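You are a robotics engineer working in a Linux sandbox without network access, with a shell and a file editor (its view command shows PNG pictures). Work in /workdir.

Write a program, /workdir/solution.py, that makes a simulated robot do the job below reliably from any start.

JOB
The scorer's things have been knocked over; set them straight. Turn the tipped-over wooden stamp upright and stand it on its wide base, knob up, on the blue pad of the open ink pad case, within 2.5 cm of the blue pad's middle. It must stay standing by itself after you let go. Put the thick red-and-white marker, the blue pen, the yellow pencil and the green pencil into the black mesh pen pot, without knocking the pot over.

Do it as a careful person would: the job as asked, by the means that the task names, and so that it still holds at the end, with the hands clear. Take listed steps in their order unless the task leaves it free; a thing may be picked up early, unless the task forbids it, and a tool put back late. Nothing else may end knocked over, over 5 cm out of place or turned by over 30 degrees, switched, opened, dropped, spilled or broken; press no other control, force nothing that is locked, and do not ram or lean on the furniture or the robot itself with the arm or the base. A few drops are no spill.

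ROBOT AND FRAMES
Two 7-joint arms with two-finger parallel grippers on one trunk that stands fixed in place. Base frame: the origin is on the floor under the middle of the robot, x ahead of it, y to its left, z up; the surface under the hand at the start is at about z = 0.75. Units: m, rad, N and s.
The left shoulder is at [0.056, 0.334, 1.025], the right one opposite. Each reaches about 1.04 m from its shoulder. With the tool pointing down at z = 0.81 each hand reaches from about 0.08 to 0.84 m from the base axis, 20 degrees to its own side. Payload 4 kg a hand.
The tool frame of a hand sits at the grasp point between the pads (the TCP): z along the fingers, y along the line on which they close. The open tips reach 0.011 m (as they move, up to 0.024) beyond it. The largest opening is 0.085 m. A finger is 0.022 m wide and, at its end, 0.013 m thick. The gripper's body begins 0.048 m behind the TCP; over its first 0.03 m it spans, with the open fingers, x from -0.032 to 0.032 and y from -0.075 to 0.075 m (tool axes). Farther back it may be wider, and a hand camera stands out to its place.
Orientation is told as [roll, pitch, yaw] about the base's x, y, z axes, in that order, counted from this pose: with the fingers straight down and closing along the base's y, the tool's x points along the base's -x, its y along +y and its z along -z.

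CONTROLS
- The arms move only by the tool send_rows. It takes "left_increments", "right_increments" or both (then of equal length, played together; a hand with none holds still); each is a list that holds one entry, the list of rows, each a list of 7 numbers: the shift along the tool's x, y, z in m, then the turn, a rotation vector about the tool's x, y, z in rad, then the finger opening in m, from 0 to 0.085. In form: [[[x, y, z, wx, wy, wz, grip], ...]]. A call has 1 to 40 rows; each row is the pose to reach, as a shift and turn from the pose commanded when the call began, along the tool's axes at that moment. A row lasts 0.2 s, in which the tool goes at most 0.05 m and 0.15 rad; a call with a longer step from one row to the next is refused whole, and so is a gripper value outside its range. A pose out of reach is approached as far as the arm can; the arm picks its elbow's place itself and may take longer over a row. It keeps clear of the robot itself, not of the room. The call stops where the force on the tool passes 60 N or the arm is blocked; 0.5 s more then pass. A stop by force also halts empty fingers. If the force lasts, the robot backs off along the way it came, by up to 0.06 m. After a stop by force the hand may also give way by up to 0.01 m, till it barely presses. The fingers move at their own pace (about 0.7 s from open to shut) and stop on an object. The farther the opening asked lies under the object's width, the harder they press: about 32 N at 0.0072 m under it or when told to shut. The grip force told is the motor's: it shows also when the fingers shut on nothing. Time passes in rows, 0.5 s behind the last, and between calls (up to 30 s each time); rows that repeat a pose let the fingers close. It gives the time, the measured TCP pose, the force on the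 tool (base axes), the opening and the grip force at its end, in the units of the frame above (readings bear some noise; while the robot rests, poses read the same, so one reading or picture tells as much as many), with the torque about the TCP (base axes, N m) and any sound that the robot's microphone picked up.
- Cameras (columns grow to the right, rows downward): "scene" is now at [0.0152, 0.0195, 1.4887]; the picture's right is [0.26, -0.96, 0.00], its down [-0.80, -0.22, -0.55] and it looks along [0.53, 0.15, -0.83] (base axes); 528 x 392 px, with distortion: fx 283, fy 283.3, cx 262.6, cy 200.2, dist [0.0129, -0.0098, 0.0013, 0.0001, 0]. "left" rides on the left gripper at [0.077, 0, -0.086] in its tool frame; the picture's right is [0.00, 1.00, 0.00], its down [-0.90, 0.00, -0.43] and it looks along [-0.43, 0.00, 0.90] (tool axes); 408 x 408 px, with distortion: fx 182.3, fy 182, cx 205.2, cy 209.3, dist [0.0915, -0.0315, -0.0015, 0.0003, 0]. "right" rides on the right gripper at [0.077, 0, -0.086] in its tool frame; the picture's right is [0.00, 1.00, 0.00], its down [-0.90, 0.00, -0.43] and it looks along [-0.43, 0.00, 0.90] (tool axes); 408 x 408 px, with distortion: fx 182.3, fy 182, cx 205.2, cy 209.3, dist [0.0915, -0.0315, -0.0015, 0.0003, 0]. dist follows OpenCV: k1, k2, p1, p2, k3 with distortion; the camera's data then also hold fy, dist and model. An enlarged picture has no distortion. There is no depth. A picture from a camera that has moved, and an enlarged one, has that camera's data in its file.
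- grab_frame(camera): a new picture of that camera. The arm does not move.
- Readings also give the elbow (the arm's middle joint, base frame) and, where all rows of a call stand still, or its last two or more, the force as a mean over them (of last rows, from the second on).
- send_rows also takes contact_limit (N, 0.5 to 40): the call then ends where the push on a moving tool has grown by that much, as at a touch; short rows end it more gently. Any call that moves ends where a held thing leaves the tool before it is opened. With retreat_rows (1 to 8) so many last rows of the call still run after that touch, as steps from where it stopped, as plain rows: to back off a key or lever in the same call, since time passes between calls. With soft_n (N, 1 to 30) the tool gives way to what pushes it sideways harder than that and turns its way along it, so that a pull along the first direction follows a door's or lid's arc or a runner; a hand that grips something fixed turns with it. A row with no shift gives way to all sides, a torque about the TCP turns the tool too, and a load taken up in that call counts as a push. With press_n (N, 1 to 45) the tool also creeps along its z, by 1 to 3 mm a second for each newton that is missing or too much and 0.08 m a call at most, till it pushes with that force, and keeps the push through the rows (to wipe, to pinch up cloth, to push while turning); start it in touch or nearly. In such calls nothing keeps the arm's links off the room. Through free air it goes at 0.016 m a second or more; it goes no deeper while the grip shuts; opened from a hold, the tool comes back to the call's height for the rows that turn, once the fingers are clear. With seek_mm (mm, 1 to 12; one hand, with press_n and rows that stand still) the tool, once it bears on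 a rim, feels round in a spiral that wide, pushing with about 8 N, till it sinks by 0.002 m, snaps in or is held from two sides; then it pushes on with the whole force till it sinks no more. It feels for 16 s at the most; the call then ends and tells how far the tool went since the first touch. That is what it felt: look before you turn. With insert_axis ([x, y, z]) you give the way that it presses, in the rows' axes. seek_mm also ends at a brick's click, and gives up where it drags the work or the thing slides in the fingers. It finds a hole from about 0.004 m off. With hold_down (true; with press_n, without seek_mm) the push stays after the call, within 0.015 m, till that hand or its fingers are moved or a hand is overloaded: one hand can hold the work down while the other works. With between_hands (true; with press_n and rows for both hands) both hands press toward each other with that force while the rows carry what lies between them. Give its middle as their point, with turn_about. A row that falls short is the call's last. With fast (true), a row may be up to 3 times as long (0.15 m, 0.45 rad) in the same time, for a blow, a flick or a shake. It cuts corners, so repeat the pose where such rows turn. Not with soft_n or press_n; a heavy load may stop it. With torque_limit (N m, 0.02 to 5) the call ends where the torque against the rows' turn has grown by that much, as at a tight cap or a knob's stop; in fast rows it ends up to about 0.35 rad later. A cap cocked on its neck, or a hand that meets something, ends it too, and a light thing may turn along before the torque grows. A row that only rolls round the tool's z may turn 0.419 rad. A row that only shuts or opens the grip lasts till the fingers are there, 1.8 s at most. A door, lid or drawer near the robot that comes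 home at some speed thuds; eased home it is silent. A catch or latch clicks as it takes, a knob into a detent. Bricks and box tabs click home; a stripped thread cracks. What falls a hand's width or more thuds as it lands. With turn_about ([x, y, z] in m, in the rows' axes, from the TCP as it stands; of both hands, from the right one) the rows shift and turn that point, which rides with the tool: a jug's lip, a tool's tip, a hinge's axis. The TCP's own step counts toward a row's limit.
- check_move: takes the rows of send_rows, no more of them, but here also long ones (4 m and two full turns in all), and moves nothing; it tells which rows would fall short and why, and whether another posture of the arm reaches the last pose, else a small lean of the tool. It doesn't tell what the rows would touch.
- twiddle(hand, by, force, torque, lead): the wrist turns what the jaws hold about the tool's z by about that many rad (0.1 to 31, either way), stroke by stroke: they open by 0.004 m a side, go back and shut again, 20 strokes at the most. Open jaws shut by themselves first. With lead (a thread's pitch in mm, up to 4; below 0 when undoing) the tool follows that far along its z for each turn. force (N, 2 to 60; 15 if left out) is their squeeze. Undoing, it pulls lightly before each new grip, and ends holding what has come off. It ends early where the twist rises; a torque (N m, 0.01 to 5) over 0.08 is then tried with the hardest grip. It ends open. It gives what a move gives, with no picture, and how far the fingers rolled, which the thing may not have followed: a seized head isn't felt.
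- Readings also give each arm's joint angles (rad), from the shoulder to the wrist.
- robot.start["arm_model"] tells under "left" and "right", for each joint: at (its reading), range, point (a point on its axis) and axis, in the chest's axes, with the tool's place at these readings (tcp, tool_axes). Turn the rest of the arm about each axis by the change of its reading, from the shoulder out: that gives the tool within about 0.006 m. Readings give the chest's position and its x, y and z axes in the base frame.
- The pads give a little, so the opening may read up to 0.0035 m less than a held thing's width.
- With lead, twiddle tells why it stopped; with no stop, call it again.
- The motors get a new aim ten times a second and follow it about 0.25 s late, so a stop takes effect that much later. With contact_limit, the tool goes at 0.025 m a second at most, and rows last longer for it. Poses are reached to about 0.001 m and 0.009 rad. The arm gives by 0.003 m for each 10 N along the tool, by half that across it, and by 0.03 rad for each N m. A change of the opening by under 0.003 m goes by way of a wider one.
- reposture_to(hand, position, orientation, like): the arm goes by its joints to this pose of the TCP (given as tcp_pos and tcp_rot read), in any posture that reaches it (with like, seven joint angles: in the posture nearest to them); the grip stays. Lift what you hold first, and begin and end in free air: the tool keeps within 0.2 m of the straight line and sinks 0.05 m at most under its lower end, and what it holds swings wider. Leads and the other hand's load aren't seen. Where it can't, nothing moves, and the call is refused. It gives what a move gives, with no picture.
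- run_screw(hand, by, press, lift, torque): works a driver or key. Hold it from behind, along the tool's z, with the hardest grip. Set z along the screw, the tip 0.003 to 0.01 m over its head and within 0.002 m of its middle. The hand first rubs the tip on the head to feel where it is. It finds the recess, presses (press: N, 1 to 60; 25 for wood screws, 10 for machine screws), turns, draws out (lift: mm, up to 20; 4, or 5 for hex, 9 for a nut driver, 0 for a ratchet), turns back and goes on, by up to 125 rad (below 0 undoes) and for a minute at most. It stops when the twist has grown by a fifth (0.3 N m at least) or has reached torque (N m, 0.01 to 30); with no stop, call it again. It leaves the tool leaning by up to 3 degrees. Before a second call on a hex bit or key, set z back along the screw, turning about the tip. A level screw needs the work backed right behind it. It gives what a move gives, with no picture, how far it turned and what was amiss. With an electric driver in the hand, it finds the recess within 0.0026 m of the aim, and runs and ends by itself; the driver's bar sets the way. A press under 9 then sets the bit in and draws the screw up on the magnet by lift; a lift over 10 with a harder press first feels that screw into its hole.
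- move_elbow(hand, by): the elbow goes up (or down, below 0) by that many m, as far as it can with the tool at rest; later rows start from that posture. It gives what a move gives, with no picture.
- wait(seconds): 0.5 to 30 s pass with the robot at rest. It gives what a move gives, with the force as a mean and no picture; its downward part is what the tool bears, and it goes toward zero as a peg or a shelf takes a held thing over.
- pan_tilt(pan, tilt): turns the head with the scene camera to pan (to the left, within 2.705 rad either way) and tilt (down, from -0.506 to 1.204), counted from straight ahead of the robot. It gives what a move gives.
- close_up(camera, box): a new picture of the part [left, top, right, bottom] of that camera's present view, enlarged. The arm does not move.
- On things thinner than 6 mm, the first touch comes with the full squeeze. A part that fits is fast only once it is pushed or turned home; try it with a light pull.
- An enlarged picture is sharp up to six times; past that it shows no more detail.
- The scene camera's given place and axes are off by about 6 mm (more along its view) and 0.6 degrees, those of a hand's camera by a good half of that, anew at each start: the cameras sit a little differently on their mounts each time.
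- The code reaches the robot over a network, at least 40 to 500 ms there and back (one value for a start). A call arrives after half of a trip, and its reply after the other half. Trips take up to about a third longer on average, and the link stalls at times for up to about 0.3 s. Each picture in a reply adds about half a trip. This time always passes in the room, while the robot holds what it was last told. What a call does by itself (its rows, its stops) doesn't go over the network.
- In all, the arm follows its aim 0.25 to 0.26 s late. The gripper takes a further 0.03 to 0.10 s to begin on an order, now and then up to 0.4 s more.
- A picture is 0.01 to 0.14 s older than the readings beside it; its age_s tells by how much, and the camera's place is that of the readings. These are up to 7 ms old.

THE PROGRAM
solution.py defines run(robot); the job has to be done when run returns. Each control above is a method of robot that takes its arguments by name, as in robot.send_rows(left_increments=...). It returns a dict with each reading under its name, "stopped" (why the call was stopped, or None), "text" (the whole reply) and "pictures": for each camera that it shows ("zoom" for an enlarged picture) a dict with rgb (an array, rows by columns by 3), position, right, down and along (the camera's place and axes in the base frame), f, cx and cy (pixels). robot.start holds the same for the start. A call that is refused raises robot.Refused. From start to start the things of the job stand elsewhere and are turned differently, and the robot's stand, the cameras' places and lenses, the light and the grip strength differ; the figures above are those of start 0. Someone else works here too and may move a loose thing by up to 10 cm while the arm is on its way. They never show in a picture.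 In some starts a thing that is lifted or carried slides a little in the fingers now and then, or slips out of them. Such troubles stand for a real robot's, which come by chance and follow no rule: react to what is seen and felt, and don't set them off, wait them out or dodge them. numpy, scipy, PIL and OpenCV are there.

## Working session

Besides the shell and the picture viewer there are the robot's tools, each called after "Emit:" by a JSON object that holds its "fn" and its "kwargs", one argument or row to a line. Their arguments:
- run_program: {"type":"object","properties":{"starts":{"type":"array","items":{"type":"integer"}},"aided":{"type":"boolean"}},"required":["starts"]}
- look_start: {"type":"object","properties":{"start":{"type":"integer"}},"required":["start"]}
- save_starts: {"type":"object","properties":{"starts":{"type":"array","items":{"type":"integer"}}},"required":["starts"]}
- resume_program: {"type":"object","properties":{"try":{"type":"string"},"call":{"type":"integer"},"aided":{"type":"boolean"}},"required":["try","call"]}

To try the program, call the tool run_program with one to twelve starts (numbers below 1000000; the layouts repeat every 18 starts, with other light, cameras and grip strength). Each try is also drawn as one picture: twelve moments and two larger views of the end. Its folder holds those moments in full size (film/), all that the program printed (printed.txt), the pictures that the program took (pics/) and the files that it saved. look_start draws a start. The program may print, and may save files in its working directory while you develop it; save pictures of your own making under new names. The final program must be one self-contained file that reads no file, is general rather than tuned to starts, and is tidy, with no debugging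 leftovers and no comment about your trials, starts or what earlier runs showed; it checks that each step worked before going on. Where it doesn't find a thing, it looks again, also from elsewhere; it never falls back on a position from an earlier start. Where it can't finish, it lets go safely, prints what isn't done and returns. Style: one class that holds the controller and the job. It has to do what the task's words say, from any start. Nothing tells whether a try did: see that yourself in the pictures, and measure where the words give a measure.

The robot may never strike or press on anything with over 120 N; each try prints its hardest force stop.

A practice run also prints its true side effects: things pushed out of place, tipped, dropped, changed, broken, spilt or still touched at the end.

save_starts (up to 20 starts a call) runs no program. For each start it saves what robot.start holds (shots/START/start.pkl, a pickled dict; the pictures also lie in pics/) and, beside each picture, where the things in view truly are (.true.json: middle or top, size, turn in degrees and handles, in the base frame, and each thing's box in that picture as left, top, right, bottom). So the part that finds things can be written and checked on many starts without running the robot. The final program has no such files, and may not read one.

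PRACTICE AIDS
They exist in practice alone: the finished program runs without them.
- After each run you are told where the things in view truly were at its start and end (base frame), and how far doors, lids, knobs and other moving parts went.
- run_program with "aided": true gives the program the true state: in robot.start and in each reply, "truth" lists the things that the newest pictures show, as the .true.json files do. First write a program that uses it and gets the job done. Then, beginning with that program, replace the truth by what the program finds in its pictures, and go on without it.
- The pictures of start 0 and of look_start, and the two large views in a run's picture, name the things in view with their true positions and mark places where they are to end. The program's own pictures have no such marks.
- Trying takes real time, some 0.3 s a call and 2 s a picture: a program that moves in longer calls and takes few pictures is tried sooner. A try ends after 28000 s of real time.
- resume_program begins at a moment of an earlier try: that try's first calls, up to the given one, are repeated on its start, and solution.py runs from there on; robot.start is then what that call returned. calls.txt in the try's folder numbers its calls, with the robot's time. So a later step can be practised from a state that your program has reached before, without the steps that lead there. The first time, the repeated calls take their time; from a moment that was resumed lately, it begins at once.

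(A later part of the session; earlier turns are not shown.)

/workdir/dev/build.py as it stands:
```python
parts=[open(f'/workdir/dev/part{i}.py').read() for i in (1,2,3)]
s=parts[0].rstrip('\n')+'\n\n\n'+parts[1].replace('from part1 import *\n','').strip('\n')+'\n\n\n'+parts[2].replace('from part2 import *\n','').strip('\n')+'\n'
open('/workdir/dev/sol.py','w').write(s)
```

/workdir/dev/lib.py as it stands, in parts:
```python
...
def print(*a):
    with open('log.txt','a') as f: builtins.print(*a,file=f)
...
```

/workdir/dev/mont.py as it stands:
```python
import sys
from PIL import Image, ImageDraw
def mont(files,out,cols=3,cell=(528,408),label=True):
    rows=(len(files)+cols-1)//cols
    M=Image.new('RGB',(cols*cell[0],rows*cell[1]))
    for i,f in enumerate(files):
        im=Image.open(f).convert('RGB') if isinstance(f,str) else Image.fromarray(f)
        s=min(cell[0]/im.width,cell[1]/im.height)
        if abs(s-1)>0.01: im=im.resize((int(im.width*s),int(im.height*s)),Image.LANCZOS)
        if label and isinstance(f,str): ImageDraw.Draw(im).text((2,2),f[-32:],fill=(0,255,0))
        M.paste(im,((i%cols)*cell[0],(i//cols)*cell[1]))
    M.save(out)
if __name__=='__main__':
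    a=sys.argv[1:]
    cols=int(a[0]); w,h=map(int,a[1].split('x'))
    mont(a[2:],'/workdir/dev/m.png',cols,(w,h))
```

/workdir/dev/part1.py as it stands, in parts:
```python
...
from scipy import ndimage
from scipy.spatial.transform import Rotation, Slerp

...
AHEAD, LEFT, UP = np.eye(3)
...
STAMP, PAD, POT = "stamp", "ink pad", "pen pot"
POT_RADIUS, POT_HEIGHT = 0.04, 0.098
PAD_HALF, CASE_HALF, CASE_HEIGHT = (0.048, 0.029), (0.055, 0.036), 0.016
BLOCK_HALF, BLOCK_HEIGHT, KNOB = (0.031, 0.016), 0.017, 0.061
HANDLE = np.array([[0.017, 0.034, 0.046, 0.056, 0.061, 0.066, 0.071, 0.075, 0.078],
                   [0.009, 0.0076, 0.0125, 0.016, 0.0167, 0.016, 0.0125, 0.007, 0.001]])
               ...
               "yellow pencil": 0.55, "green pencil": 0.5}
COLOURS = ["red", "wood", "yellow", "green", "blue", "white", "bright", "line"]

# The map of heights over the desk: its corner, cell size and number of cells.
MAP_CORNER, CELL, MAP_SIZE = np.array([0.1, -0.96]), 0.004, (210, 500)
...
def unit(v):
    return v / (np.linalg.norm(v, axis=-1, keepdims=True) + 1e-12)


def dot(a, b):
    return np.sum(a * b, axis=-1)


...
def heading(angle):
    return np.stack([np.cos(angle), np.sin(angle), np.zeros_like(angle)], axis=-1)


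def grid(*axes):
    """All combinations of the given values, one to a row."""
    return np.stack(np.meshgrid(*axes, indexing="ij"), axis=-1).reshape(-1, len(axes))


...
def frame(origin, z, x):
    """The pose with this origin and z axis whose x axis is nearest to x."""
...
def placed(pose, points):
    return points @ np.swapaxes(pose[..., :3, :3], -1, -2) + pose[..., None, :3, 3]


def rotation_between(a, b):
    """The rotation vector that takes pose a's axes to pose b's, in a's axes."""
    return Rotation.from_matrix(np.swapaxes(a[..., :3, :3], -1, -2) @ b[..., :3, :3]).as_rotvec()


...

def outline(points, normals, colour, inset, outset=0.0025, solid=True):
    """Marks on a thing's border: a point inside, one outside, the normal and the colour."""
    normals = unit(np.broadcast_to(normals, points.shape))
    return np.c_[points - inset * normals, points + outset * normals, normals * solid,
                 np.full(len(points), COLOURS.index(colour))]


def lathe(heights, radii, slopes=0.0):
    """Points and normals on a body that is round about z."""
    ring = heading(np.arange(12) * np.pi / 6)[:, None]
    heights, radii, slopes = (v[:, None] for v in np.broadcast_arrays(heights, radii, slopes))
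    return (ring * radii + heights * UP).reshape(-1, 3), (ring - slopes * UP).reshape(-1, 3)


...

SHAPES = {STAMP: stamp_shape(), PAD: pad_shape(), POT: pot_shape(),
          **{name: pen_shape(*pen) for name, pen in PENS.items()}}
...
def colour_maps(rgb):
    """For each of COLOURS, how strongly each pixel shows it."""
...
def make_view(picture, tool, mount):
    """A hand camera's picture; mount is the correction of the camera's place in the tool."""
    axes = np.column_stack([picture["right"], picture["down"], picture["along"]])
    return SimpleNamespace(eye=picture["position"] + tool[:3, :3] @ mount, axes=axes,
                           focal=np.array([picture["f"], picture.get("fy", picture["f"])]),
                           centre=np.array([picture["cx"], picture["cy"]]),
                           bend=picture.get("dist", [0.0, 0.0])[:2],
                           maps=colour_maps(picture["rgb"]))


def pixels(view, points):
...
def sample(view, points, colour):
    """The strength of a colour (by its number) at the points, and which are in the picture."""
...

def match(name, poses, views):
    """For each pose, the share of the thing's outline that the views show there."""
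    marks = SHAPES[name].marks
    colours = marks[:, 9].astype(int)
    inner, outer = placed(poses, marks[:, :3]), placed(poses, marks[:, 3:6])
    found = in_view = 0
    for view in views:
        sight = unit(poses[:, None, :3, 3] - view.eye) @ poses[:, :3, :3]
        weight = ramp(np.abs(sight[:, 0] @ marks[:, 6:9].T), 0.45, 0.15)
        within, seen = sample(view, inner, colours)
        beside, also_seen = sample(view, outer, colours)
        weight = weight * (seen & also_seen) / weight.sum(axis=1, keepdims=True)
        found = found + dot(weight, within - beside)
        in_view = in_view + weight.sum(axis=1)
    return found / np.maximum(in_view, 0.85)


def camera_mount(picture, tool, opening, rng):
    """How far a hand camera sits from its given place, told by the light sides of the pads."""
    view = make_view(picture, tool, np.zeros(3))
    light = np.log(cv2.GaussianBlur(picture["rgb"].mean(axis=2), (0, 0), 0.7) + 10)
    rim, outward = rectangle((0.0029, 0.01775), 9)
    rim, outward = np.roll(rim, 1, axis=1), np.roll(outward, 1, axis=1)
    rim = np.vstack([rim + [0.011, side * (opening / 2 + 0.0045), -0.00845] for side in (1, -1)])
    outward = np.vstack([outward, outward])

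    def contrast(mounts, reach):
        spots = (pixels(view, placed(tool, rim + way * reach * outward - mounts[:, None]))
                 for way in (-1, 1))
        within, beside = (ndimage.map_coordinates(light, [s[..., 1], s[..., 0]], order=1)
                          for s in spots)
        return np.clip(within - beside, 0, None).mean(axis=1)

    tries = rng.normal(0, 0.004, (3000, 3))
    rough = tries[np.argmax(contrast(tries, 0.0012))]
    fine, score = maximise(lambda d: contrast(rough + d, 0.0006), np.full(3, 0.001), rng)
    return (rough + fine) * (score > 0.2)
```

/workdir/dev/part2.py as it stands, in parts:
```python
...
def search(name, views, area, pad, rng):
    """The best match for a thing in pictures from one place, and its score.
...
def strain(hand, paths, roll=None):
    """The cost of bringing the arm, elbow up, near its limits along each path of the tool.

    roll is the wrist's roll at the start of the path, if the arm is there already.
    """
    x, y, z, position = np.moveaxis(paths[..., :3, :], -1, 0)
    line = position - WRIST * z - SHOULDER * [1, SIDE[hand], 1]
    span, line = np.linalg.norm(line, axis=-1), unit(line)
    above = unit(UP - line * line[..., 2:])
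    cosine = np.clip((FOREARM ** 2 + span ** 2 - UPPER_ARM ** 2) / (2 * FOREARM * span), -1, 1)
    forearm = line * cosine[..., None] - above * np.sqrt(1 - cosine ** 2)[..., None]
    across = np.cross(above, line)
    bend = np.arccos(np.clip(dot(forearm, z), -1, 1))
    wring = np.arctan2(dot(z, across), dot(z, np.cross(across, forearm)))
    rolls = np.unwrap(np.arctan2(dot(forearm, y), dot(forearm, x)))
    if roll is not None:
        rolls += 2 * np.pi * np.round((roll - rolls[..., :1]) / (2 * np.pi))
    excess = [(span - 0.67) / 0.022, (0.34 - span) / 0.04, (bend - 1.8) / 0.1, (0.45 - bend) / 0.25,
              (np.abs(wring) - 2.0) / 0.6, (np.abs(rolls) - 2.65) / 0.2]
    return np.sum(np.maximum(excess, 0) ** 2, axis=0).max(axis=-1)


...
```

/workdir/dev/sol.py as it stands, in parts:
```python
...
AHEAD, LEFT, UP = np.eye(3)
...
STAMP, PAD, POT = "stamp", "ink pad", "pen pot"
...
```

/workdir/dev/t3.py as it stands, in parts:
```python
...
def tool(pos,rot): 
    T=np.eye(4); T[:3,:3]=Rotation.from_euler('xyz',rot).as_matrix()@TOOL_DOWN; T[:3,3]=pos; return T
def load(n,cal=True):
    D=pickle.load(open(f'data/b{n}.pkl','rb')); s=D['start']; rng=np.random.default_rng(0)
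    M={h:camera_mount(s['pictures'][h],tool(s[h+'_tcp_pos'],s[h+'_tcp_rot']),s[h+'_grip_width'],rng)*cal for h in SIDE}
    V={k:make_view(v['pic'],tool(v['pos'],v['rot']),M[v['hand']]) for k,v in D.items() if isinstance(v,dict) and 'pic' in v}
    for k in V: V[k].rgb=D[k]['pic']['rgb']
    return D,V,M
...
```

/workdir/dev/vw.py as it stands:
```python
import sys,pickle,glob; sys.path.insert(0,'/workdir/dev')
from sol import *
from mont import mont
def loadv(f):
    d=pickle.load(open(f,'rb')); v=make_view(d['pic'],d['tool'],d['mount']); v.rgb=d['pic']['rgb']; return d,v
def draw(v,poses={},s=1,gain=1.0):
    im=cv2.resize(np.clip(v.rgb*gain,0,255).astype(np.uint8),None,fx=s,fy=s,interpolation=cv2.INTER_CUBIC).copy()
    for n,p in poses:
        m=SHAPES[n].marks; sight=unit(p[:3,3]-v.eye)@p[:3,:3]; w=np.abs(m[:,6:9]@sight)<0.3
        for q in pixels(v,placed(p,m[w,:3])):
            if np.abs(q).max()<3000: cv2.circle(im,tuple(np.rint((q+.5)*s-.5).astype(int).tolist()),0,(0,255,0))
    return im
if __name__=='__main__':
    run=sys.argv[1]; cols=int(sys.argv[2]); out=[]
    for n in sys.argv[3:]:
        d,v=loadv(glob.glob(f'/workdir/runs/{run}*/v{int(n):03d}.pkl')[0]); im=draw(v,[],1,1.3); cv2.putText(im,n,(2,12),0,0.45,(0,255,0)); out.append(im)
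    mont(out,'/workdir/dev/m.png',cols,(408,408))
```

View /workdir/dev/m.png

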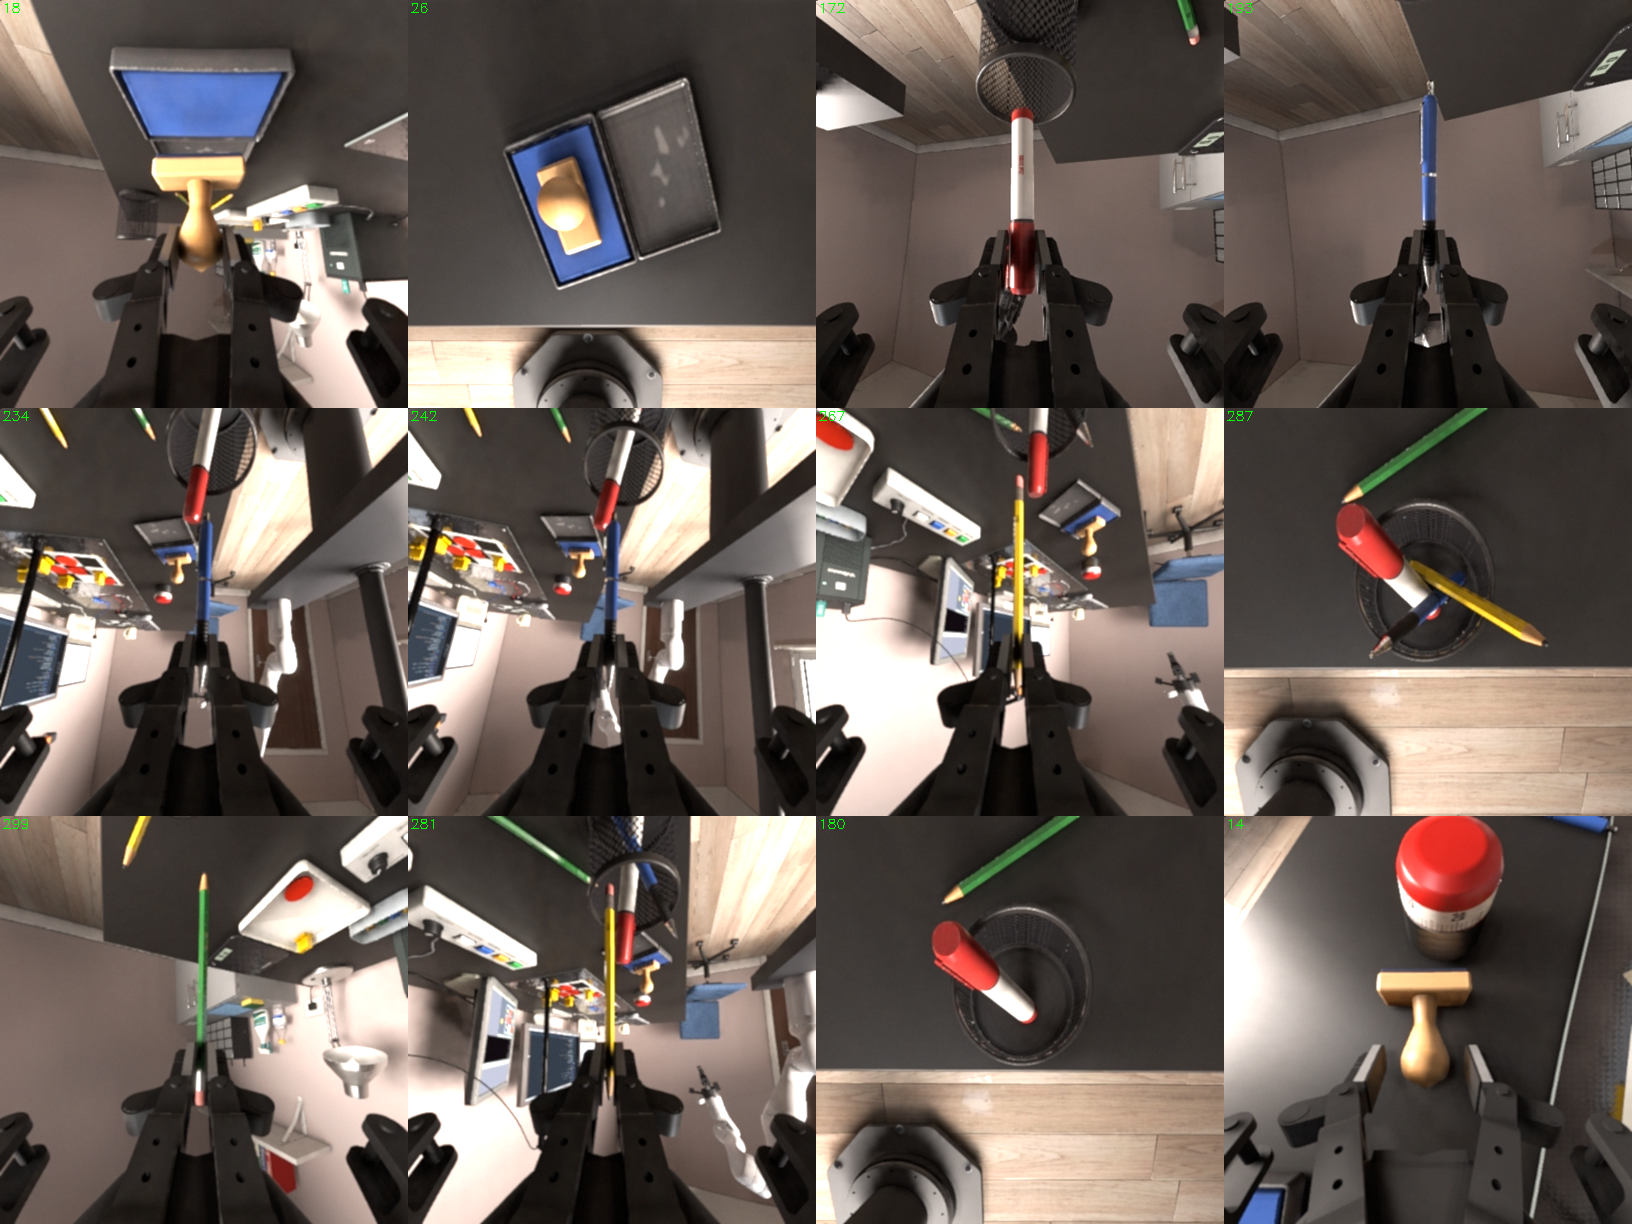

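```bash
cd /workdir && awk '$1>=335' runs/012_start9/log.txt | grep -v -E 'look (left|right)' | awk '/survey/{s=1;print;next} s&&/spot/{next} {s=0;print}' | grep -v line_up | cut -c1-150 | head -50; grep -n -i -E 'slip|left the' runs/012_start9/calls.txt | head; sed -n 1,3p runs/012_start9/calls.txt | cut -c1-200
```

```text
335 914.1     refine_held d [-2.8  0.5 -1.4] [ 1. -0.  1.] 0.93 [ 0.452 -0.331  1.02 ] tilt 1 err [ 1  4 -2] ttilt 86
335 914.1     spot pen pot False 0.23 [ 0.473 -0.346  0.799] tilt 0 err [-1  1  0] ttilt 0 0s
339 919.3     refine_held d [-4.9  1.4  2.1] [6. 1. 0.] 0.90 [ 0.485 -0.384  1.017] tilt 16 err [0 9 1] ttilt 95
339 919.3     spot pen pot False 0.18 [ 0.473 -0.346  0.799] tilt 0 err [-1  1  0] ttilt 0 0s
343 924.4     refine_held d [ 0.1 -0.3 -0. ] [-0. -0. -0.] 0.94 [ 0.474 -0.31   1.016] tilt 7 err [ 1  9 -1] ttilt 75
343 924.4     spot pen pot False 0.23 [ 0.473 -0.346  0.799] tilt 0 err [-1  1  0] ttilt 0 1s
348 943.3    STOP stopped in row 27 (right hand): the force on the tool changed by as much as was asked; the commanded pose now 
348 943.3    follow short by [ 0. -1. 11.] 0.00 rad w 0.0065 F [0.7, 0.2, -0.7]
348 943.3   deliver = True
349 944.5   fingers 0.03 -> 0.0301 tcp [ 0.605 -0.201  0.778]
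350 946.4   check_pot {'blue pen', 'marker', 'yellow pencil', 'green pencil'}
352 950.6    spot pen pot True 0.52 [ 0.473 -0.347  0.799] tilt 0 err [-1  0  0] ttilt 0 1s
352 950.6    search_in_pot blue pen 0.77 [ 0.479 -0.369  0.824] tilt 11 err [ 15 -21  10] ttilt 109
352 950.6    search_in_pot marker 0.63 [ 0.478 -0.334  0.822] tilt 23 err [-3 -3  2] ttilt 109
352 950.6    search_in_pot yellow pencil 0.90 [ 0.469 -0.374  0.831] tilt 154 err [-4 -8  4] ttilt 108
352 950.6    search_in_pot green pencil 0.27 [ 0.469 -0.374  0.831] tilt 154 err [-4 -8  4] ttilt 108
352 950.6   potted {'blue pen', 'marker', 'yellow pencil'}
352 950.6  put_away green pencil
354 959.2   spot green pencil True 1.00 [ 0.602 -0.27   0.754] tilt 90 err [-2  1  0] ttilt 0 0s
355 959.2   PLAN green pencil right 2.7  36@-89->44@89 open 0.030 at [ 0.601 -0.203  0.777] to [ 0.457 -0.36   0.943]
355 959.2   pick
357 972.3    STOP stopped in row 22 (right hand): the force on the tool changed by as much as was asked; the commanded pose now 
357 972.3    follow short by [-1.  0.  2.] 0.01 rad w 0.0296 F [0.2, 0.2, 0.6]
359 973.9    refine green pencil 0.95 d [ 0. -1.  0.] [ 0.602 -0.27   0.754] tilt 90 err [-2  1  0] ttilt 0
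360 975.5    fingers 0.0 -> 0.0066 tcp [ 0.6   -0.202  0.777]
361 977.5   pick = True
361 977.5   deliver
363 982.7     refine_held d [-6.7  0.5  4.3] [ 6. -0.  1.] 0.94 [ 0.456 -0.317  1.015] tilt 4 err [-1  7  3] ttilt 81
363 982.7     spot pen pot False 0.19 [ 0.473 -0.347  0.799] tilt 0 err [-1  0  0] ttilt 0 1s
367 987.6     refine_held d [-0.9  0.1  0.7] [ 1. -0.  0.] 0.94 [ 0.441 -0.327  1.014] tilt 10 err [-2  8  2] ttilt 74
367 987.6     spot pen pot False 0.20 [ 0.473 -0.347  0.799] tilt 0 err [-1  0  0] ttilt 0 0s
371 992.4     refine_held d [ 1.8 -0.4 -0.5] [-1. -0. -0.] 0.94 [ 0.47  -0.306  1.011] tilt 17 err [0 6 1] ttilt 68
371 992.4     spot pen pot False 0.10 [ 0.473 -0.347  0.799] tilt 0 err [-1  0  0] ttilt 0 1s
375 997.5     refine_held d [-0.1 -0.   0.1] [ 0. -0. -0.] 0.94 [ 0.465 -0.329  1.014] tilt 3 err [0 6 3] ttilt 85
375 997.5     spot pen pot False 0.16 [ 0.473 -0.347  0.799] tilt 0 err [-1  0  0] ttilt 0 1s
380 1016.8    STOP stopped in row 28 (right hand): the force on the tool changed by as much as was asked; the commanded pose now 
380 1016.8    follow short by [-0. -0.  9.] 0.00 rad w 0.0066 F [1.0, 0.3, -0.4]
380 1016.8   deliver = True
381 1017.8   fingers 0.03 -> 0.0298 tcp [ 0.601 -0.265  0.777]
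382 1019.6   check_pot {'blue pen', 'marker', 'yellow pencil', 'green pencil'}
384 1023.5    spot pen pot True 0.53 [ 0.472 -0.347  0.799] tilt 0 err [-2  0  0] ttilt 0 0s
384 1023.5    search_in_pot blue pen 0.84 [ 0.48  -0.366  0.824] tilt 11 err [ 16 -18  10] ttilt 109
384 1023.5    search_in_pot marker 0.64 [ 0.477 -0.334  0.821] tilt 23 err [-4 -3  1] ttilt 109
384 1023.5    search_in_pot yellow pencil 0.88 [ 0.471 -0.369  0.826] tilt 147 err [-2 -3 -1] ttilt 108
384 1023.5    search_in_pot green pencil 0.27 [ 0.471 -0.373  0.83 ] tilt 152 err [-2 -7  3] ttilt 108
384 1023.5   potted {'blue pen', 'marker', 'yellow pencil'}
384 1023.5  put_away green pencil
386 1031.6   spot green pencil True 1.00 [ 0.627 -0.329  0.754] tilt 90 err [-3  1  0] ttilt 18 0s
387 1031.6   PLAN green pencil right 2.8  36@-65->47@58 open 0.030 at [ 0.599 -0.268  0.777] to [ 0.428 -0.358  0.935]
387 1031.6   pick
1 8.1 s reposture_to
2 17.4 s reposture_to
3 17.5 s close_up
```

```bash
cd /workdir && awk '$1>=387' runs/012_start9/log.txt | grep -v -E 'look (left|right)' | awk '/survey/{s=1;print;next} s&&/spot/{next} {s=0;print}' | grep -v -E 'line_up|search_in_pot' | cut -c1-150 | grep -B14 -A6 -m1 -E 'HEARD|left the|w 0.000' 
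```

```text
453 1191.6    follow short by [-1. -0.  2.] 0.01 rad w 0.0304 F [-0.2, 0.0, 1.0]
455 1193.2    refine green pencil 0.81 d [-3. -2. -0.] [ 0.562 -0.327  0.754] tilt 90 err [-2 -2  0] ttilt 18
456 1194.8    fingers 0.0 -> 0.0068 tcp [ 0.577 -0.259  0.777]
457 1196.8   pick = True
457 1196.8   deliver
459 1201.8     refine_held d [0.1 1.3 4.6] [ 5.  1. -0.] 0.89 [ 0.482 -0.323  0.998] tilt 8 err [-1  4 -5] ttilt 82
459 1201.8     spot pen pot False 0.19 [ 0.473 -0.347  0.799] tilt 0 err [-1  0  0] ttilt 0 1s
463 1207.0     refine_held d [-3.1 -0.7  1.6] [ 2. -1.  0.] 0.85 [ 0.499 -0.304  1.002] tilt 15 err [ 2  5 -6] ttilt 69
463 1207.0     spot pen pot False 0.21 [ 0.473 -0.347  0.799] tilt 0 err [-1  0  0] ttilt 0 1s
467 1212.3     refine_held d [-4.   0.4  4.6] [ 6.  0. -0.] 0.88 [ 0.46  -0.303  1.   ] tilt 11 err [ 6 10 -7] ttilt 69
467 1212.3     spot pen pot True 0.47 [ 0.471 -0.346  0.799] tilt 0 err [-3  1  0] ttilt 0 1s
469 1219.0     refine_held d [ 3.   0.9 -0.6] [-0.  0.  1.] 0.85 [ 0.454 -0.329  0.931] tilt 15 err [ 3  6 -9] ttilt 63
469 1219.0     spot pen pot True 0.52 [ 0.471 -0.346  0.799] tilt 0 err [-3  1  0] ttilt 0 0s
470 1224.3   deliver = True
471 1225.3   HEARD heard: thud
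471 1225.3   fingers 0.03 -> 0.0301 tcp [ 0.446 -0.338  0.948]
472 1227.2   check_pot {'blue pen', 'marker', 'yellow pencil', 'green pencil'}
475 1232.6    spot pen pot True 0.48 [ 0.47  -0.35   0.799] tilt 0 err [-2  0  0] ttilt 0 1s
475 1232.6   potted {'blue pen', 'marker', 'yellow pencil'}
475 1232.6  put_away green pencil
477 1239.8   spot green pencil False 0.00 [ 0.453 -0.35   0.873] tilt 22 err [-13  17  47] ttilt 89 0s
```

```bash
cd /workdir && python3 - <<'E'
import sys; sys.path.insert(0,'dev')
from vw import *
out=[]
for n in (467,469,475):
    d,v=loadv(f'runs/012_start9/v{n}.pkl'); p=d['plan']
    out.append(draw(v,[],2 if n<470 else 1,1.3))
    print(n,d['truth']['pencils'],p.place[:3,2:].T,d['poses'][POT][:3,3])
mont(out,'dev/m.png',3,(600,600))
E
```

```text
467 [{'name': 'pencil', 'centre': [0.473, -0.366, 0.827], 'size': [0.172, 0.008, 0.008], 'yaw': -127.0, 'tilt': 108, 'foot_top_z': [0.753, 0.902]}, {'name': 'pencil', 'centre': [0.454, -0.313, 1.007], 'size': [0.172, 0.008, 0.008], 'yaw': 80.0, 'tilt': 69, 'foot_top_z': [0.925, 1.088]}] [[ 0.14675969  0.12768781  0.98089623]
 [ 0.46361216 -0.344985    0.87157036]] [ 0.4728407  -0.34702071  0.75      ]
469 [{'name': 'pencil', 'centre': [0.473, -0.366, 0.827], 'size': [0.172, 0.008, 0.008], 'yaw': -127.0, 'tilt': 108, 'foot_top_z': [0.753, 0.902]}, {'name': 'pencil', 'centre': [0.451, -0.335, 0.94], 'size': [0.172, 0.008, 0.008], 'yaw': 76.0, 'tilt': 63, 'foot_top_z': [0.862, 1.018]}] [[ 0.14675969  0.12768781  0.98089623]
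 [ 0.46361216 -0.344985    0.87157036]] [ 0.47134564 -0.34614057  0.75      ]
475 [{'name': 'pencil', 'centre': [0.466, -0.367, 0.826], 'size': [0.172, 0.008, 0.008], 'yaw': -138.0, 'tilt': 89, 'foot_top_z': [0.753, 0.899]}, {'name': 'pencil', 'centre': [0.249, -0.537, 0.004], 'size': [0.172, 0.008, 0.008], 'yaw': -95.0, 'tilt': 126, 'foot_top_z': [-0.002, 0.009]}] [[ 0.14675969  0.12768781  0.98089623]
 [ 0.46361216 -0.344985    0.87157036]] [ 0.47075709 -0.34624531  0.75      ]
```

View /workdir/dev/m.png

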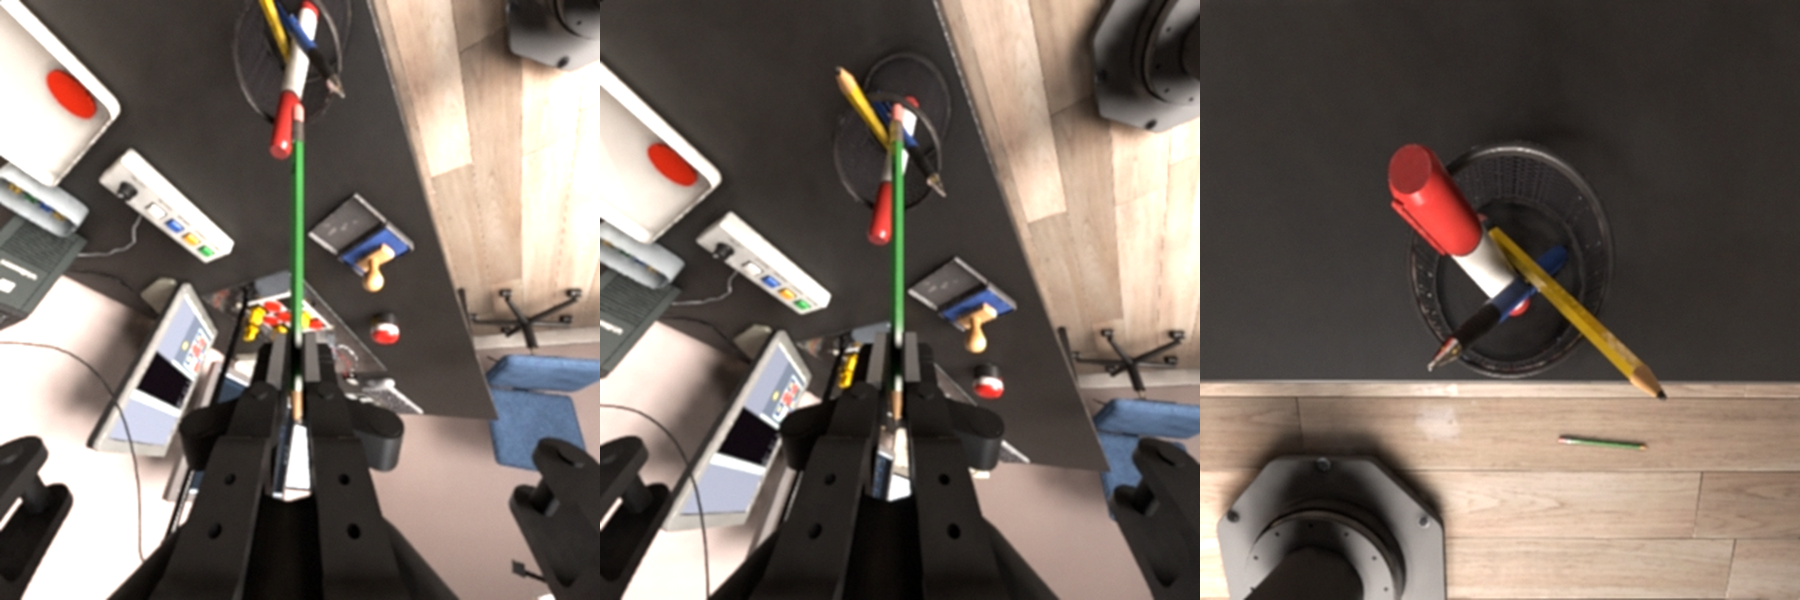

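```bash
cd /workdir && cat > dev/held.py <<'E'
import sys; sys.path.insert(0,'/workdir/dev')
from vw import *
np.set_printoptions(precision=1,suppress=True,linewidth=200)
for run in sys.argv[1:]:
  for dd in sorted(glob.glob(f'/workdir/runs/{run}*')):
    last=None
    for f in sorted(glob.glob(dd+'/v*.pkl')):
        d=pickle.load(open(f,'rb')); p=d['plan']
        if p is None or p.hand!=d['hand'] or d['pic']['f']>200 or d['pic']['rgb'].shape[0]!=408 or 'dist' not in d['pic']: continue
        T=d['truth']; c=(d['meas']@p.held)[:3,3]
        t=T.get(p.name) or min(T['pencils'],key=lambda t:np.linalg.norm(t['centre']-c))
        inv=np.linalg.inv(d['meas']); tc=placed(inv,np.array([t['centre']]))[0]*1000
        if d['width']>p.opening-0.003: print(); print(dd[-10:],f[-8:-4],p.name,'planned',placed(p.held,np.array([[0,0,0.039*(p.name==STAMP)]]))[0]*1000,'true',tc,end=' | ')
        else: print(tc,end=' ')
E
python3 dev/held.py 012 | cut -c1-260
```

```text
012_start9 v014 stamp planned [17.3 -0.  29. ] true [18.7 -0.3 24.9] | [17.2 -0.5 27.2] [17.1 -0.1 27.2] 
012_start9 v039 stamp planned [29.   0.  16.5] true [10.6  0.5  1.8] | 
012_start9 v047 stamp planned [29.  -0.  16.5] true [10.3  0.8  1.9] | 
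012_start9 v064 stamp planned [29.  -0.  16.5] true [10.7  0.7  1.9] | 
012_start9 v096 stamp planned [29.   0.  16.5] true [10.2 -0.2  2.2] | 
012_start9 v113 stamp planned [29.   0.  16.5] true [10.7  0.4  1.3] | 
012_start9 v142 stamp planned [29.   0.  16.5] true [11.5 -0.2  2.4] | 
012_start9 v151 stamp planned [17.3  0.  29. ] true [44.7 -1.7 40.5] | 
012_start9 v167 marker planned [25.5  0.  41. ] true [27.4  0.  42.2] | [27.6  0.2 41.9] [27.2 -0.4 42.7] 
012_start9 v188 blue pen planned [32.9  0.  36.2] true [32.8 -0.5 35.1] | [33.5 -1.6 35.5] [33.  -0.9 34.8] [32.5 -1.3 35.1] [33.4 -1.1 35.6] 
012_start9 v229 blue pen planned [28.3  0.  48.1] true [28.3  7.  47.8] | [29.   0.3 48.5] [29.2  0.1 48.5] [28.9 -0.1 47.7] [29.2 -0.1 48.3] [29.4  0.2 47.4] [29.  -0.9 47.6] 
012_start9 v263 yellow pencil planned [40.5  0.  58.2] true [43.   0.2 60.2] | [43.1 -0.8 60.5] [43.1 -0.2 60.3] [43.  -0.8 60. ] [42.7 -0.3 60.7] [43.  -0.1 59.9] 
012_start9 v295 green pencil planned [43.3 -0.  52.4] true [41.8  2.3 50.6] | [41.5  1.2 51.5] [41.2  0.7 51.1] [41.   0.3 51.8] [41.6  0.7 51.1] 
012_start9 v327 green pencil planned [40.5  0.  58.2] true [39.6  1.3 57.7] | [39.3  0.8 58.3] [39.4  0.7 57.9] [39.1  0.7 57.5] [39.6 -0.2 58.5] 
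012_start9 v359 green pencil planned [40.5  0.  58.2] true [42.1 -2.1 58.5] | [42.3 -0.5 59.7] [41.5 -0.8 59.6] [41.7 -0.7 60.1] [41.8 -0.5 60. ] 
012_start9 v391 green pencil planned [40.5  0.  58.2] true [41.5 -3.1 58.7] | [41.6  0.3 58.6] [41.4  0.5 58.7] [41.8  0.6 59.2] [41.7  1.1 59.1] 
012_start9 v423 green pencil planned [40.5  0.  58.2] true [42.  -3.  58.3] | [42.7 -0.3 58.3] [42.6 -0.9 57.7] [42.9 -1.  58. ] [43.2 -0.6 57.6] 
012_start9 v455 green pencil planned [40.5  0.  58.2] true [40.4  0.3 58.4] | [40.6 -1.  58.4] [39.8 -0.8 58. ] [40.5 -0.5 57.7] [39.9  0.  58.5] 
```

```bash
cd /workdir && python3 - <<'E'
import sys; sys.path.insert(0,'dev')
from vw import *
np.set_printoptions(precision=1,suppress=True,linewidth=200)
o=[]
for f in sorted(glob.glob('runs/012_start9/v*.pkl')):
    d=pickle.load(open(f,'rb')); n=int(f[-7:-4])
    if 150<n<300 or n<30: o.append(f"{n}{d['hand'][0]} {(d['meas']-d['tool'])[:3,3]*1000} {np.linalg.norm(rotation_between(d['meas'],d['tool']))*1000:.0f}")
print(' | '.join(o))
E
grep -h -r -o "stopped in row[^\"]*" runs/006*/log.txt runs/007*/log.txt runs/005*/log.txt 2>/dev/null | cut -c1-300 | sort | uniq | head -5
```

```text
3l [ 0.2  0.1 -0.1] 2 | 4l [ 0.2  0.1 -0.1] 2 | 5r [0. 0. 0.] 0 | 6r [0. 0. 0.] 0 | 9l [0.4 1.3 0.5] 5 | 14r [0.3 0.  0.5] 6 | 18r [ 0.4  0.9 -0.2] 4 | 20r [ 0.7 -0.2 -0.1] 5 | 26r [-0.8  1.   0.2] 8 | 29l [ 1.2  0.7 -0.6] 5 | 151l [-0.6 -2.   3. ] 6 | 155l [-0.1  0.1 -0. ] 10 | 162l [-0.7  0.3 -0. ] 4 | 167l [ 0.1 -0.2 -0.5] 0 | 172l [-1.3  0.2  0.1] 2 | 174l [0.7 0.8 0. ] 5 | 180r [-3.4 -0.7  1.6] 4 | 183l [ 0.2 -0.2  2.2] 3 | 188l [ 0.5  0.  -0.8] 0 | 193l [-0.6  1.3  1.4] 2 | 197l [-0.3  0.  -0.1] 2 | 201l [-0.4 -0.1 -1.1] 5 | 209l [-0.1 -0.8  1.2] 3 | 221r [-3.4  1.6  3.4] 5 | 224l [ 0.9 -0.7 -1.2] 4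 | 229r [-6.9  2.8  3.7] 4 | 234r [-4.4  1.8  2.8] 4 | 238r [-5.   2.6  2.5] 4 | 242r [-4.1  2.6  2.7] 5 | 244r [-4.5  1.1  2.8] 5 | 249r [-0.3  0.6 -0.2] 4 | 251r [-0.5 -0.5 -0.7] 6 | 256r [ 0.1  0.5 -0.6] 9 | 258r [-0.2  2.5 -3.1] 5 | 263r [0.7 0.  0. ] 0 | 267r [-0.6  1.3  0.1] 3 | 271r [-0.8 -0.6  1.2] 7 | 275r [-0.2  0.2 -0.5] 2 | 279r [ 0.6 -0.2 -0.1] 2 | 281r [-0.2  0.8 -1. ] 3 | 287r [0.3 0.3 0.1] 6 | 289r [ 0.9 -0.2  0.1] 6 | 295r [-0.4  0.  -0.7] 2 | 299r [-1.1  0.9  0.1] 4
stopped in row 1 (left hand): the held thing left the tool; the commanded pose is now the measured one
stopped in row 1 (left hand): the held thing left the tool; the commanded pose is now the measured one ['stopped in row 1 (left hand): the held thing left the tool; the commanded pose is now the measured one']
stopped in row 11 (left hand): the held thing left the tool; the commanded pose is now the measured one
stopped in row 11 (left hand): the held thing left the tool; the commanded pose is now the measured one ['heard: thud, thud', 'stopped in row 11 (left hand): the held thing left the tool; the commanded pose is now the measured one']
stopped in row 3 (left hand): the held thing left the tool; the commanded pose is now the measured one
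```

```bash
cd /workdir && python3 - <<'E'
import sys; sys.path.insert(0,'dev')
from vw import *
out=[]
for n in (174,244,281,469):
    d,v=loadv(f'runs/012_start9/v{n}.pkl'); P=d['poses'][POT]
    c=pixels(v,P[:3,3]+0.09*UP).astype(int); x0=np.clip(c[0]-75,0,258); y0=np.clip(c[1]-75,0,258)
    im=draw(v,[],3,2.0)[y0*3:y0*3+450,x0*3:x0*3+450]; out.append(im)
    v.rgb=np.dstack([v.maps[...,7]*255]*3)
    out.append(draw(v,[(POT,P)],3,1)[y0*3:y0*3+450,x0*3:x0*3+450])
mont(out,'dev/m.png',4,(450,450))
E
```

```text
(no output)
```

View /workdir/dev/m.png

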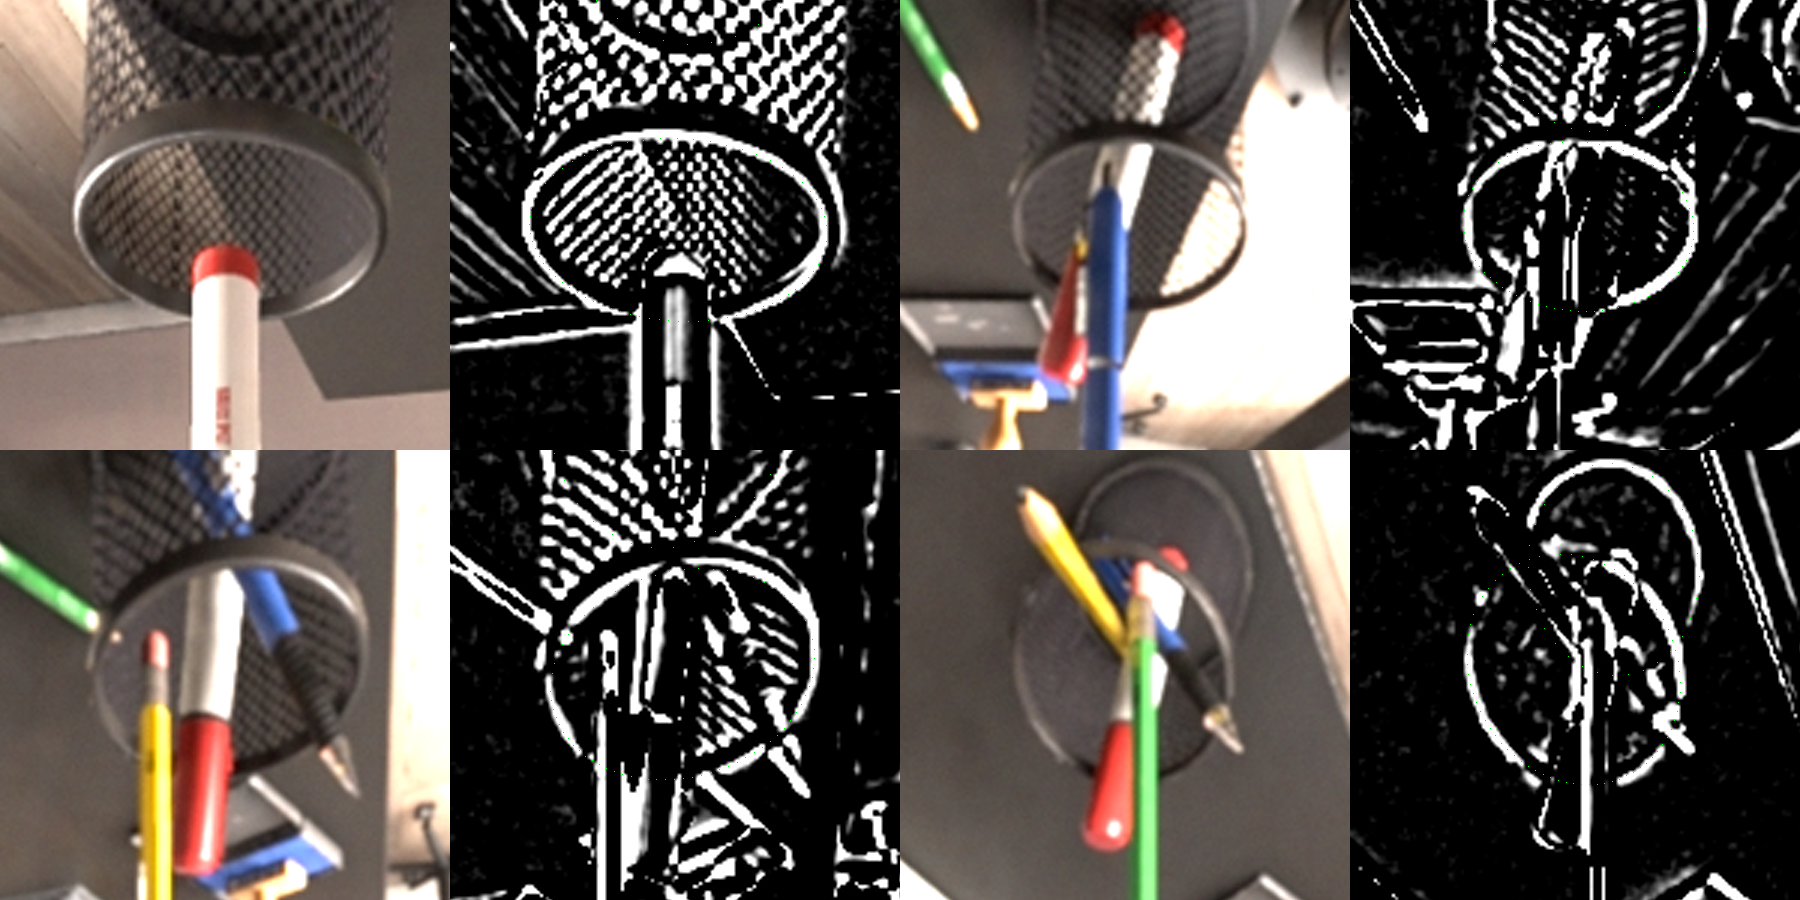

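```bash
cd /workdir && cp -r dev dev_v1 && python3 - <<'E'
p=open('dev/part1.py').read()
a=p.index("def outline(points"); b=p.index("SHAPES = {")
new='''def lathe(heights, radii, count=12):
    """Rings of points on a body that is round about z."""
    heights, radii = (v[:, None, None] for v in np.broadcast_arrays(heights, radii))
    return heading(np.arange(count) * 2 * np.pi / count) * radii + heights * UP


def rectangle(half, count):
    """Points and normals round a level rectangle."""
    normals = np.repeat([AHEAD, LEFT, -AHEAD, -LEFT], count, axis=0)
    along = np.tile(np.linspace(-0.85, 0.85, count), 4)[:, None]
    return (normals + along * np.cross(UP, normals)) * [*half, 0], normals


def box(low, high, pitch):
    """Points on the faces of a box."""
    points = grid(*(np.linspace(a, b, int((b - a) / pitch) + 2) for a, b in zip(low, high)))
    return points[np.any((points == low) | (points == high), axis=1)]


def across(vectors, sight):
    """The directions of the vectors as seen along the line of sight."""
    return unit(vectors - dot(vectors, sight)[..., None] * sight)


def marks_at(points, normals, colour, inset, outset=0.0025):
    """Marks on a thing's outline: a point inside, one outside, and the colour inside."""
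    return np.c_[points - inset * normals, points + outset * normals,
                 np.full(len(points), COLOURS.index(colour))]


def make_shape(outline, colour, key, body, rest):
    """A thing's marks for every line of sight, its telling colour and a point that has it,
    points on its surface, and the height of its origin when it lies on the desk."""
    tilt, bearing = ((grid(np.arange(SIGHTS), np.arange(2 * SIGHTS)) + 0.5) * np.pi / SIGHTS).T
    sights = heading(bearing) * np.sin(tilt)[:, None] + np.cos(tilt)[:, None] * UP
    marks = np.array([outline(sight) for sight in sights]).reshape(SIGHTS, 2 * SIGHTS, -1, 7)
    return SimpleNamespace(marks=marks[..., :6], colours=marks[0, 0, :, 6].astype(int),
                           colour=colour, key=key, body=body.reshape(-1, 3), rest=rest)


def pen_shape(half, radius, stretches):
    def outline(sight):
        side, ahead, marks = unit(np.cross(UP, sight)), across(UP, sight), []
        near = -0.7 * radius * unit(sight * [1, 1, 0])
        for start, end, colour in stretches:
            heights = np.linspace(start + 0.003, end - 0.003, int((end - start) / 0.012) + 2)
            marks += [marks_at(heights[:, None] * UP + way * radius * side, way * side, colour,
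                               min(radius, 0.004)) for way in (1, -1)]
            for tip, way in ((start, -1), (end, 1)):
                faces_us = tip * way == half and way * sight[2] < 0
                if colour != "bright" or tip * way > half - 0.008:
                    point = tip * UP + (-near if faces_us else near)
                    marks += [marks_at(point[None], way * ahead, colour, gap, gap)
                              for gap in (0.002, 0.004)]
        return np.vstack(marks)

    start, end, colour = stretches[0]
    return make_shape(outline, colour, (start + end) / 2 * UP,
                      lathe(np.linspace(-half, half, 25), radius), radius)


def stamp_shape():
    heights = np.linspace(HANDLE[0, 0], HANDLE[0, -1], 21)
    rings = lathe(heights, np.interp(heights, *HANDLE), 24)
    block = box(np.r_[np.negative(BLOCK_HALF), 0.003], np.r_[BLOCK_HALF, BLOCK_HEIGHT], 0.004)
    parts = [block, *np.concatenate([rings[:-1], rings[1:]], axis=1)]
    wood = np.vstack([block, *rings])

    def outline(sight):
        axes = frame(0 * UP, sight, UP)[:3, :2]
        shadow = np.zeros((400, 400), np.uint8)  # in pixels of 0.5 mm
        for part in parts:
            corners = np.rint(part @ axes * 2000 + 200).astype(np.int32)
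            cv2.fillConvexPoly(shadow, cv2.convexHull(corners), 1)
        border = cv2.findContours(shadow, cv2.RETR_EXTERNAL, cv2.CHAIN_APPROX_NONE)[0][0][:, 0]
        border = (border - 200) / 2000 @ axes.T
        normals = unit(np.cross(sight, np.roll(border, -4, axis=0) - np.roll(border, 4, axis=0)))
        chosen = np.arange(64) * len(border) // 64
        nearest = distance.cdist(border[chosen] @ axes, wood @ axes).argmin(axis=1)
        points = border[chosen] + (wood[nearest] @ sight)[:, None] * sight
        return marks_at(points, normals[chosen], "wood", 0.0025)

    body = np.vstack([*rings[:, ::2], block, block[block[:, 2] < 0.004] * [1, 1, 0]])
    return make_shape(outline, "wood", KNOB * UP, body, BLOCK_HALF[1])


def pad_shape():
    long, short = CASE_HALF
    rim, outward = rectangle(CASE_HALF, 6)
    lid = marks_at(rim + [0, 2 * short, -0.006], outward, "line", 0.001, 0.006)
    marks = np.vstack([marks_at(*rectangle(PAD_HALF, 12), "blue", 0.003, 0.003), lid[:18]])
    body = grid(np.linspace(-long, long, 38), np.linspace(-short, 3 * short, 49), [0.001])
    body[body[:, 1] > short + 0.004, 2] = -0.007
    return make_shape(lambda sight: marks, "blue", 0 * UP, body, CASE_HEIGHT - 0.001)


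def pot_shape():
    rings = np.vstack([lathe([0.004], POT_RADIUS - 0.001, 24)[0],
                       lathe([POT_HEIGHT - 0.001], POT_RADIUS - 0.001, 72)[0]])

    def outline(sight):
        normals = unit(np.cross(np.cross(UP, rings), sight * np.sign(sight[2])))
        return marks_at(rings, normals, "line", 0, 0.004)

    top = grid(*[np.arange(-POT_RADIUS, POT_RADIUS, 0.003)] * 2, [POT_HEIGHT])
    return make_shape(outline, None, 0 * UP, top[np.hypot(*top.T[:2]) <= POT_RADIUS], 0.0)


'''
p=p[:a]+new+p[b:]
a=p.index("def match(name"); b=p.index("def camera_mount")
new='''def outline_in(view, name, poses):
    """For each pose, the share of the thing's outline that is found, and that is in the picture."""
    shape = SHAPES[name]
    x, y, z = (unit(poses[:, None, :3, 3] - view.eye) @ poses[:, :3, :3])[:, 0].T
    tilt, bearing = np.floor(np.array([np.arccos(0.999 * z), np.arctan2(y, x)]) * SIGHTS / np.pi)
    marks = shape.marks[tilt.astype(int), bearing.astype(int)]
    within, seen = sample(view, placed(poses, marks[..., :3]), shape.colours)
    beside, also_seen = sample(view, placed(poses, marks[..., 3:]), shape.colours)
    return np.mean([(within - beside) * (seen & also_seen), seen & also_seen], axis=2)


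def match(name, poses, views):
    """For each pose, the share of the thing's outline that the views show there."""
    found, in_view = sum(outline_in(view, name, poses) for view in views)
    return found / np.maximum(in_view, views[0].least_share)


'''
p=p[:a]+new+p[b:]
p=p.replace("maps=colour_maps(picture[\"rgb\"]))","maps=colour_maps(picture[\"rgb\"]), least_share=0.85)")
p=p.replace('''    """A hand camera's picture; mount is the correction of the camera's place in the tool."""''','''    """A hand camera's picture; mount is the correction of the camera's place in the tool.

    A thing of which less than least_share is in the picture counts as partly missing.
    """''')
p=p.replace("from scipy.spatial.transform","from scipy.spatial import distance\nfrom scipy.spatial.transform")
p=p.replace('''"bright", "line"]
''','''"bright", "line"]
SIGHTS = 18  # lines of sight to half a turn, for which the outlines are kept
''')
open('dev/part1.py','w').write(p)
p=open('dev/part2.py').read()
p=p.replace("    across = np.cross(above, line)\n","    side = np.cross(above, line)\n").replace("np.arctan2(dot(z, across), dot(z, np.cross(across, forearm)))","np.arctan2(dot(z, side), dot(z, np.cross(side, forearm)))")
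open('dev/part2.py','w').write(p)
p=open('dev/vw.py').read()
p=p.replace("m=SHAPES[n].marks; sight=unit(p[:3,3]-v.eye)@p[:3,:3]; w=np.abs(m[:,6:9]@sight)<0.3","x,y,z=unit(p[:3,3]-v.eye)@p[:3,:3]; m=SHAPES[n].marks[int(np.arccos(.999*z)*SIGHTS/np.pi),int(np.floor(np.arctan2(y,x)*SIGHTS/np.pi))]")
p=p.replace("        for q in pixels(v,placed(p,m[w,:3])):\n            if np.abs(q).max()<3000: cv2.circle(im,tuple(np.rint((q+.5)*s-.5).astype(int).tolist()),0,(0,255,0))","        for mm,col in ((m[:,:3],(0,255,0)),(m[:,3:],(255,0,255))):\n          for q in pixels(v,placed(p,mm)):\n            if np.abs(q).max()<3000: cv2.circle(im,tuple(np.rint((q+.5)*s-.5).astype(int).tolist()),1,col,-1)")
open('dev/vw.py','w').write(p)
E
python3 dev/build.py; OMP_NUM_THREADS=1 python3 - <<'E'
import sys,time; sys.path.insert(0,'dev')
t=time.time()
from vw import *
print('import',time.time()-t)
rng=np.random.default_rng(0); out=[]
for n,name in ((9,STAMP),(26,STAMP),(32,STAMP),(180,POT),(155,'marker'),(258,'yellow pencil')):
    d,v=loadv(f'runs/012_start9/v{n:03d}.pkl'); c=d['truth'].get(name,d['truth']['pencils'][0])['centre']; t=time.time()
    P,s=search(name,[v],(c[0]-.16,c[0]+.16,c[1]-.16,c[1]+.16),d['poses'].get(PAD),rng); print(n,s,P[:3,2:].T.round(3).tolist(),c,time.time()-t)
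    q=pixels(v,np.array(c)).astype(int); h=v.rgb.shape[0]; x0,y0=np.clip(q-110,0,h-220)
    out.append(draw(v,[(name,P)],2,1.2)[2*y0:2*y0+440,2*x0:2*x0+440])
mont(out,'dev/m.png',3,(440,440))
E
```

```text
import 4.491039037704468
9 0.96758306 [[0.312, -0.95, 0.004], [0.587, 0.148, 0.766]] [0.6, 0.11, 0.766] 1.0133476257324219
26 0.9038205 [[0.0, 0.0, 1.0], [0.519, -0.047, 0.765]] [0.519, -0.047, 0.803] 1.1786401271820068Traceback (most recent call last):
  File "<stdin>", line 8, in <module>
TypeError: 'NoneType' object is not subscriptable
```

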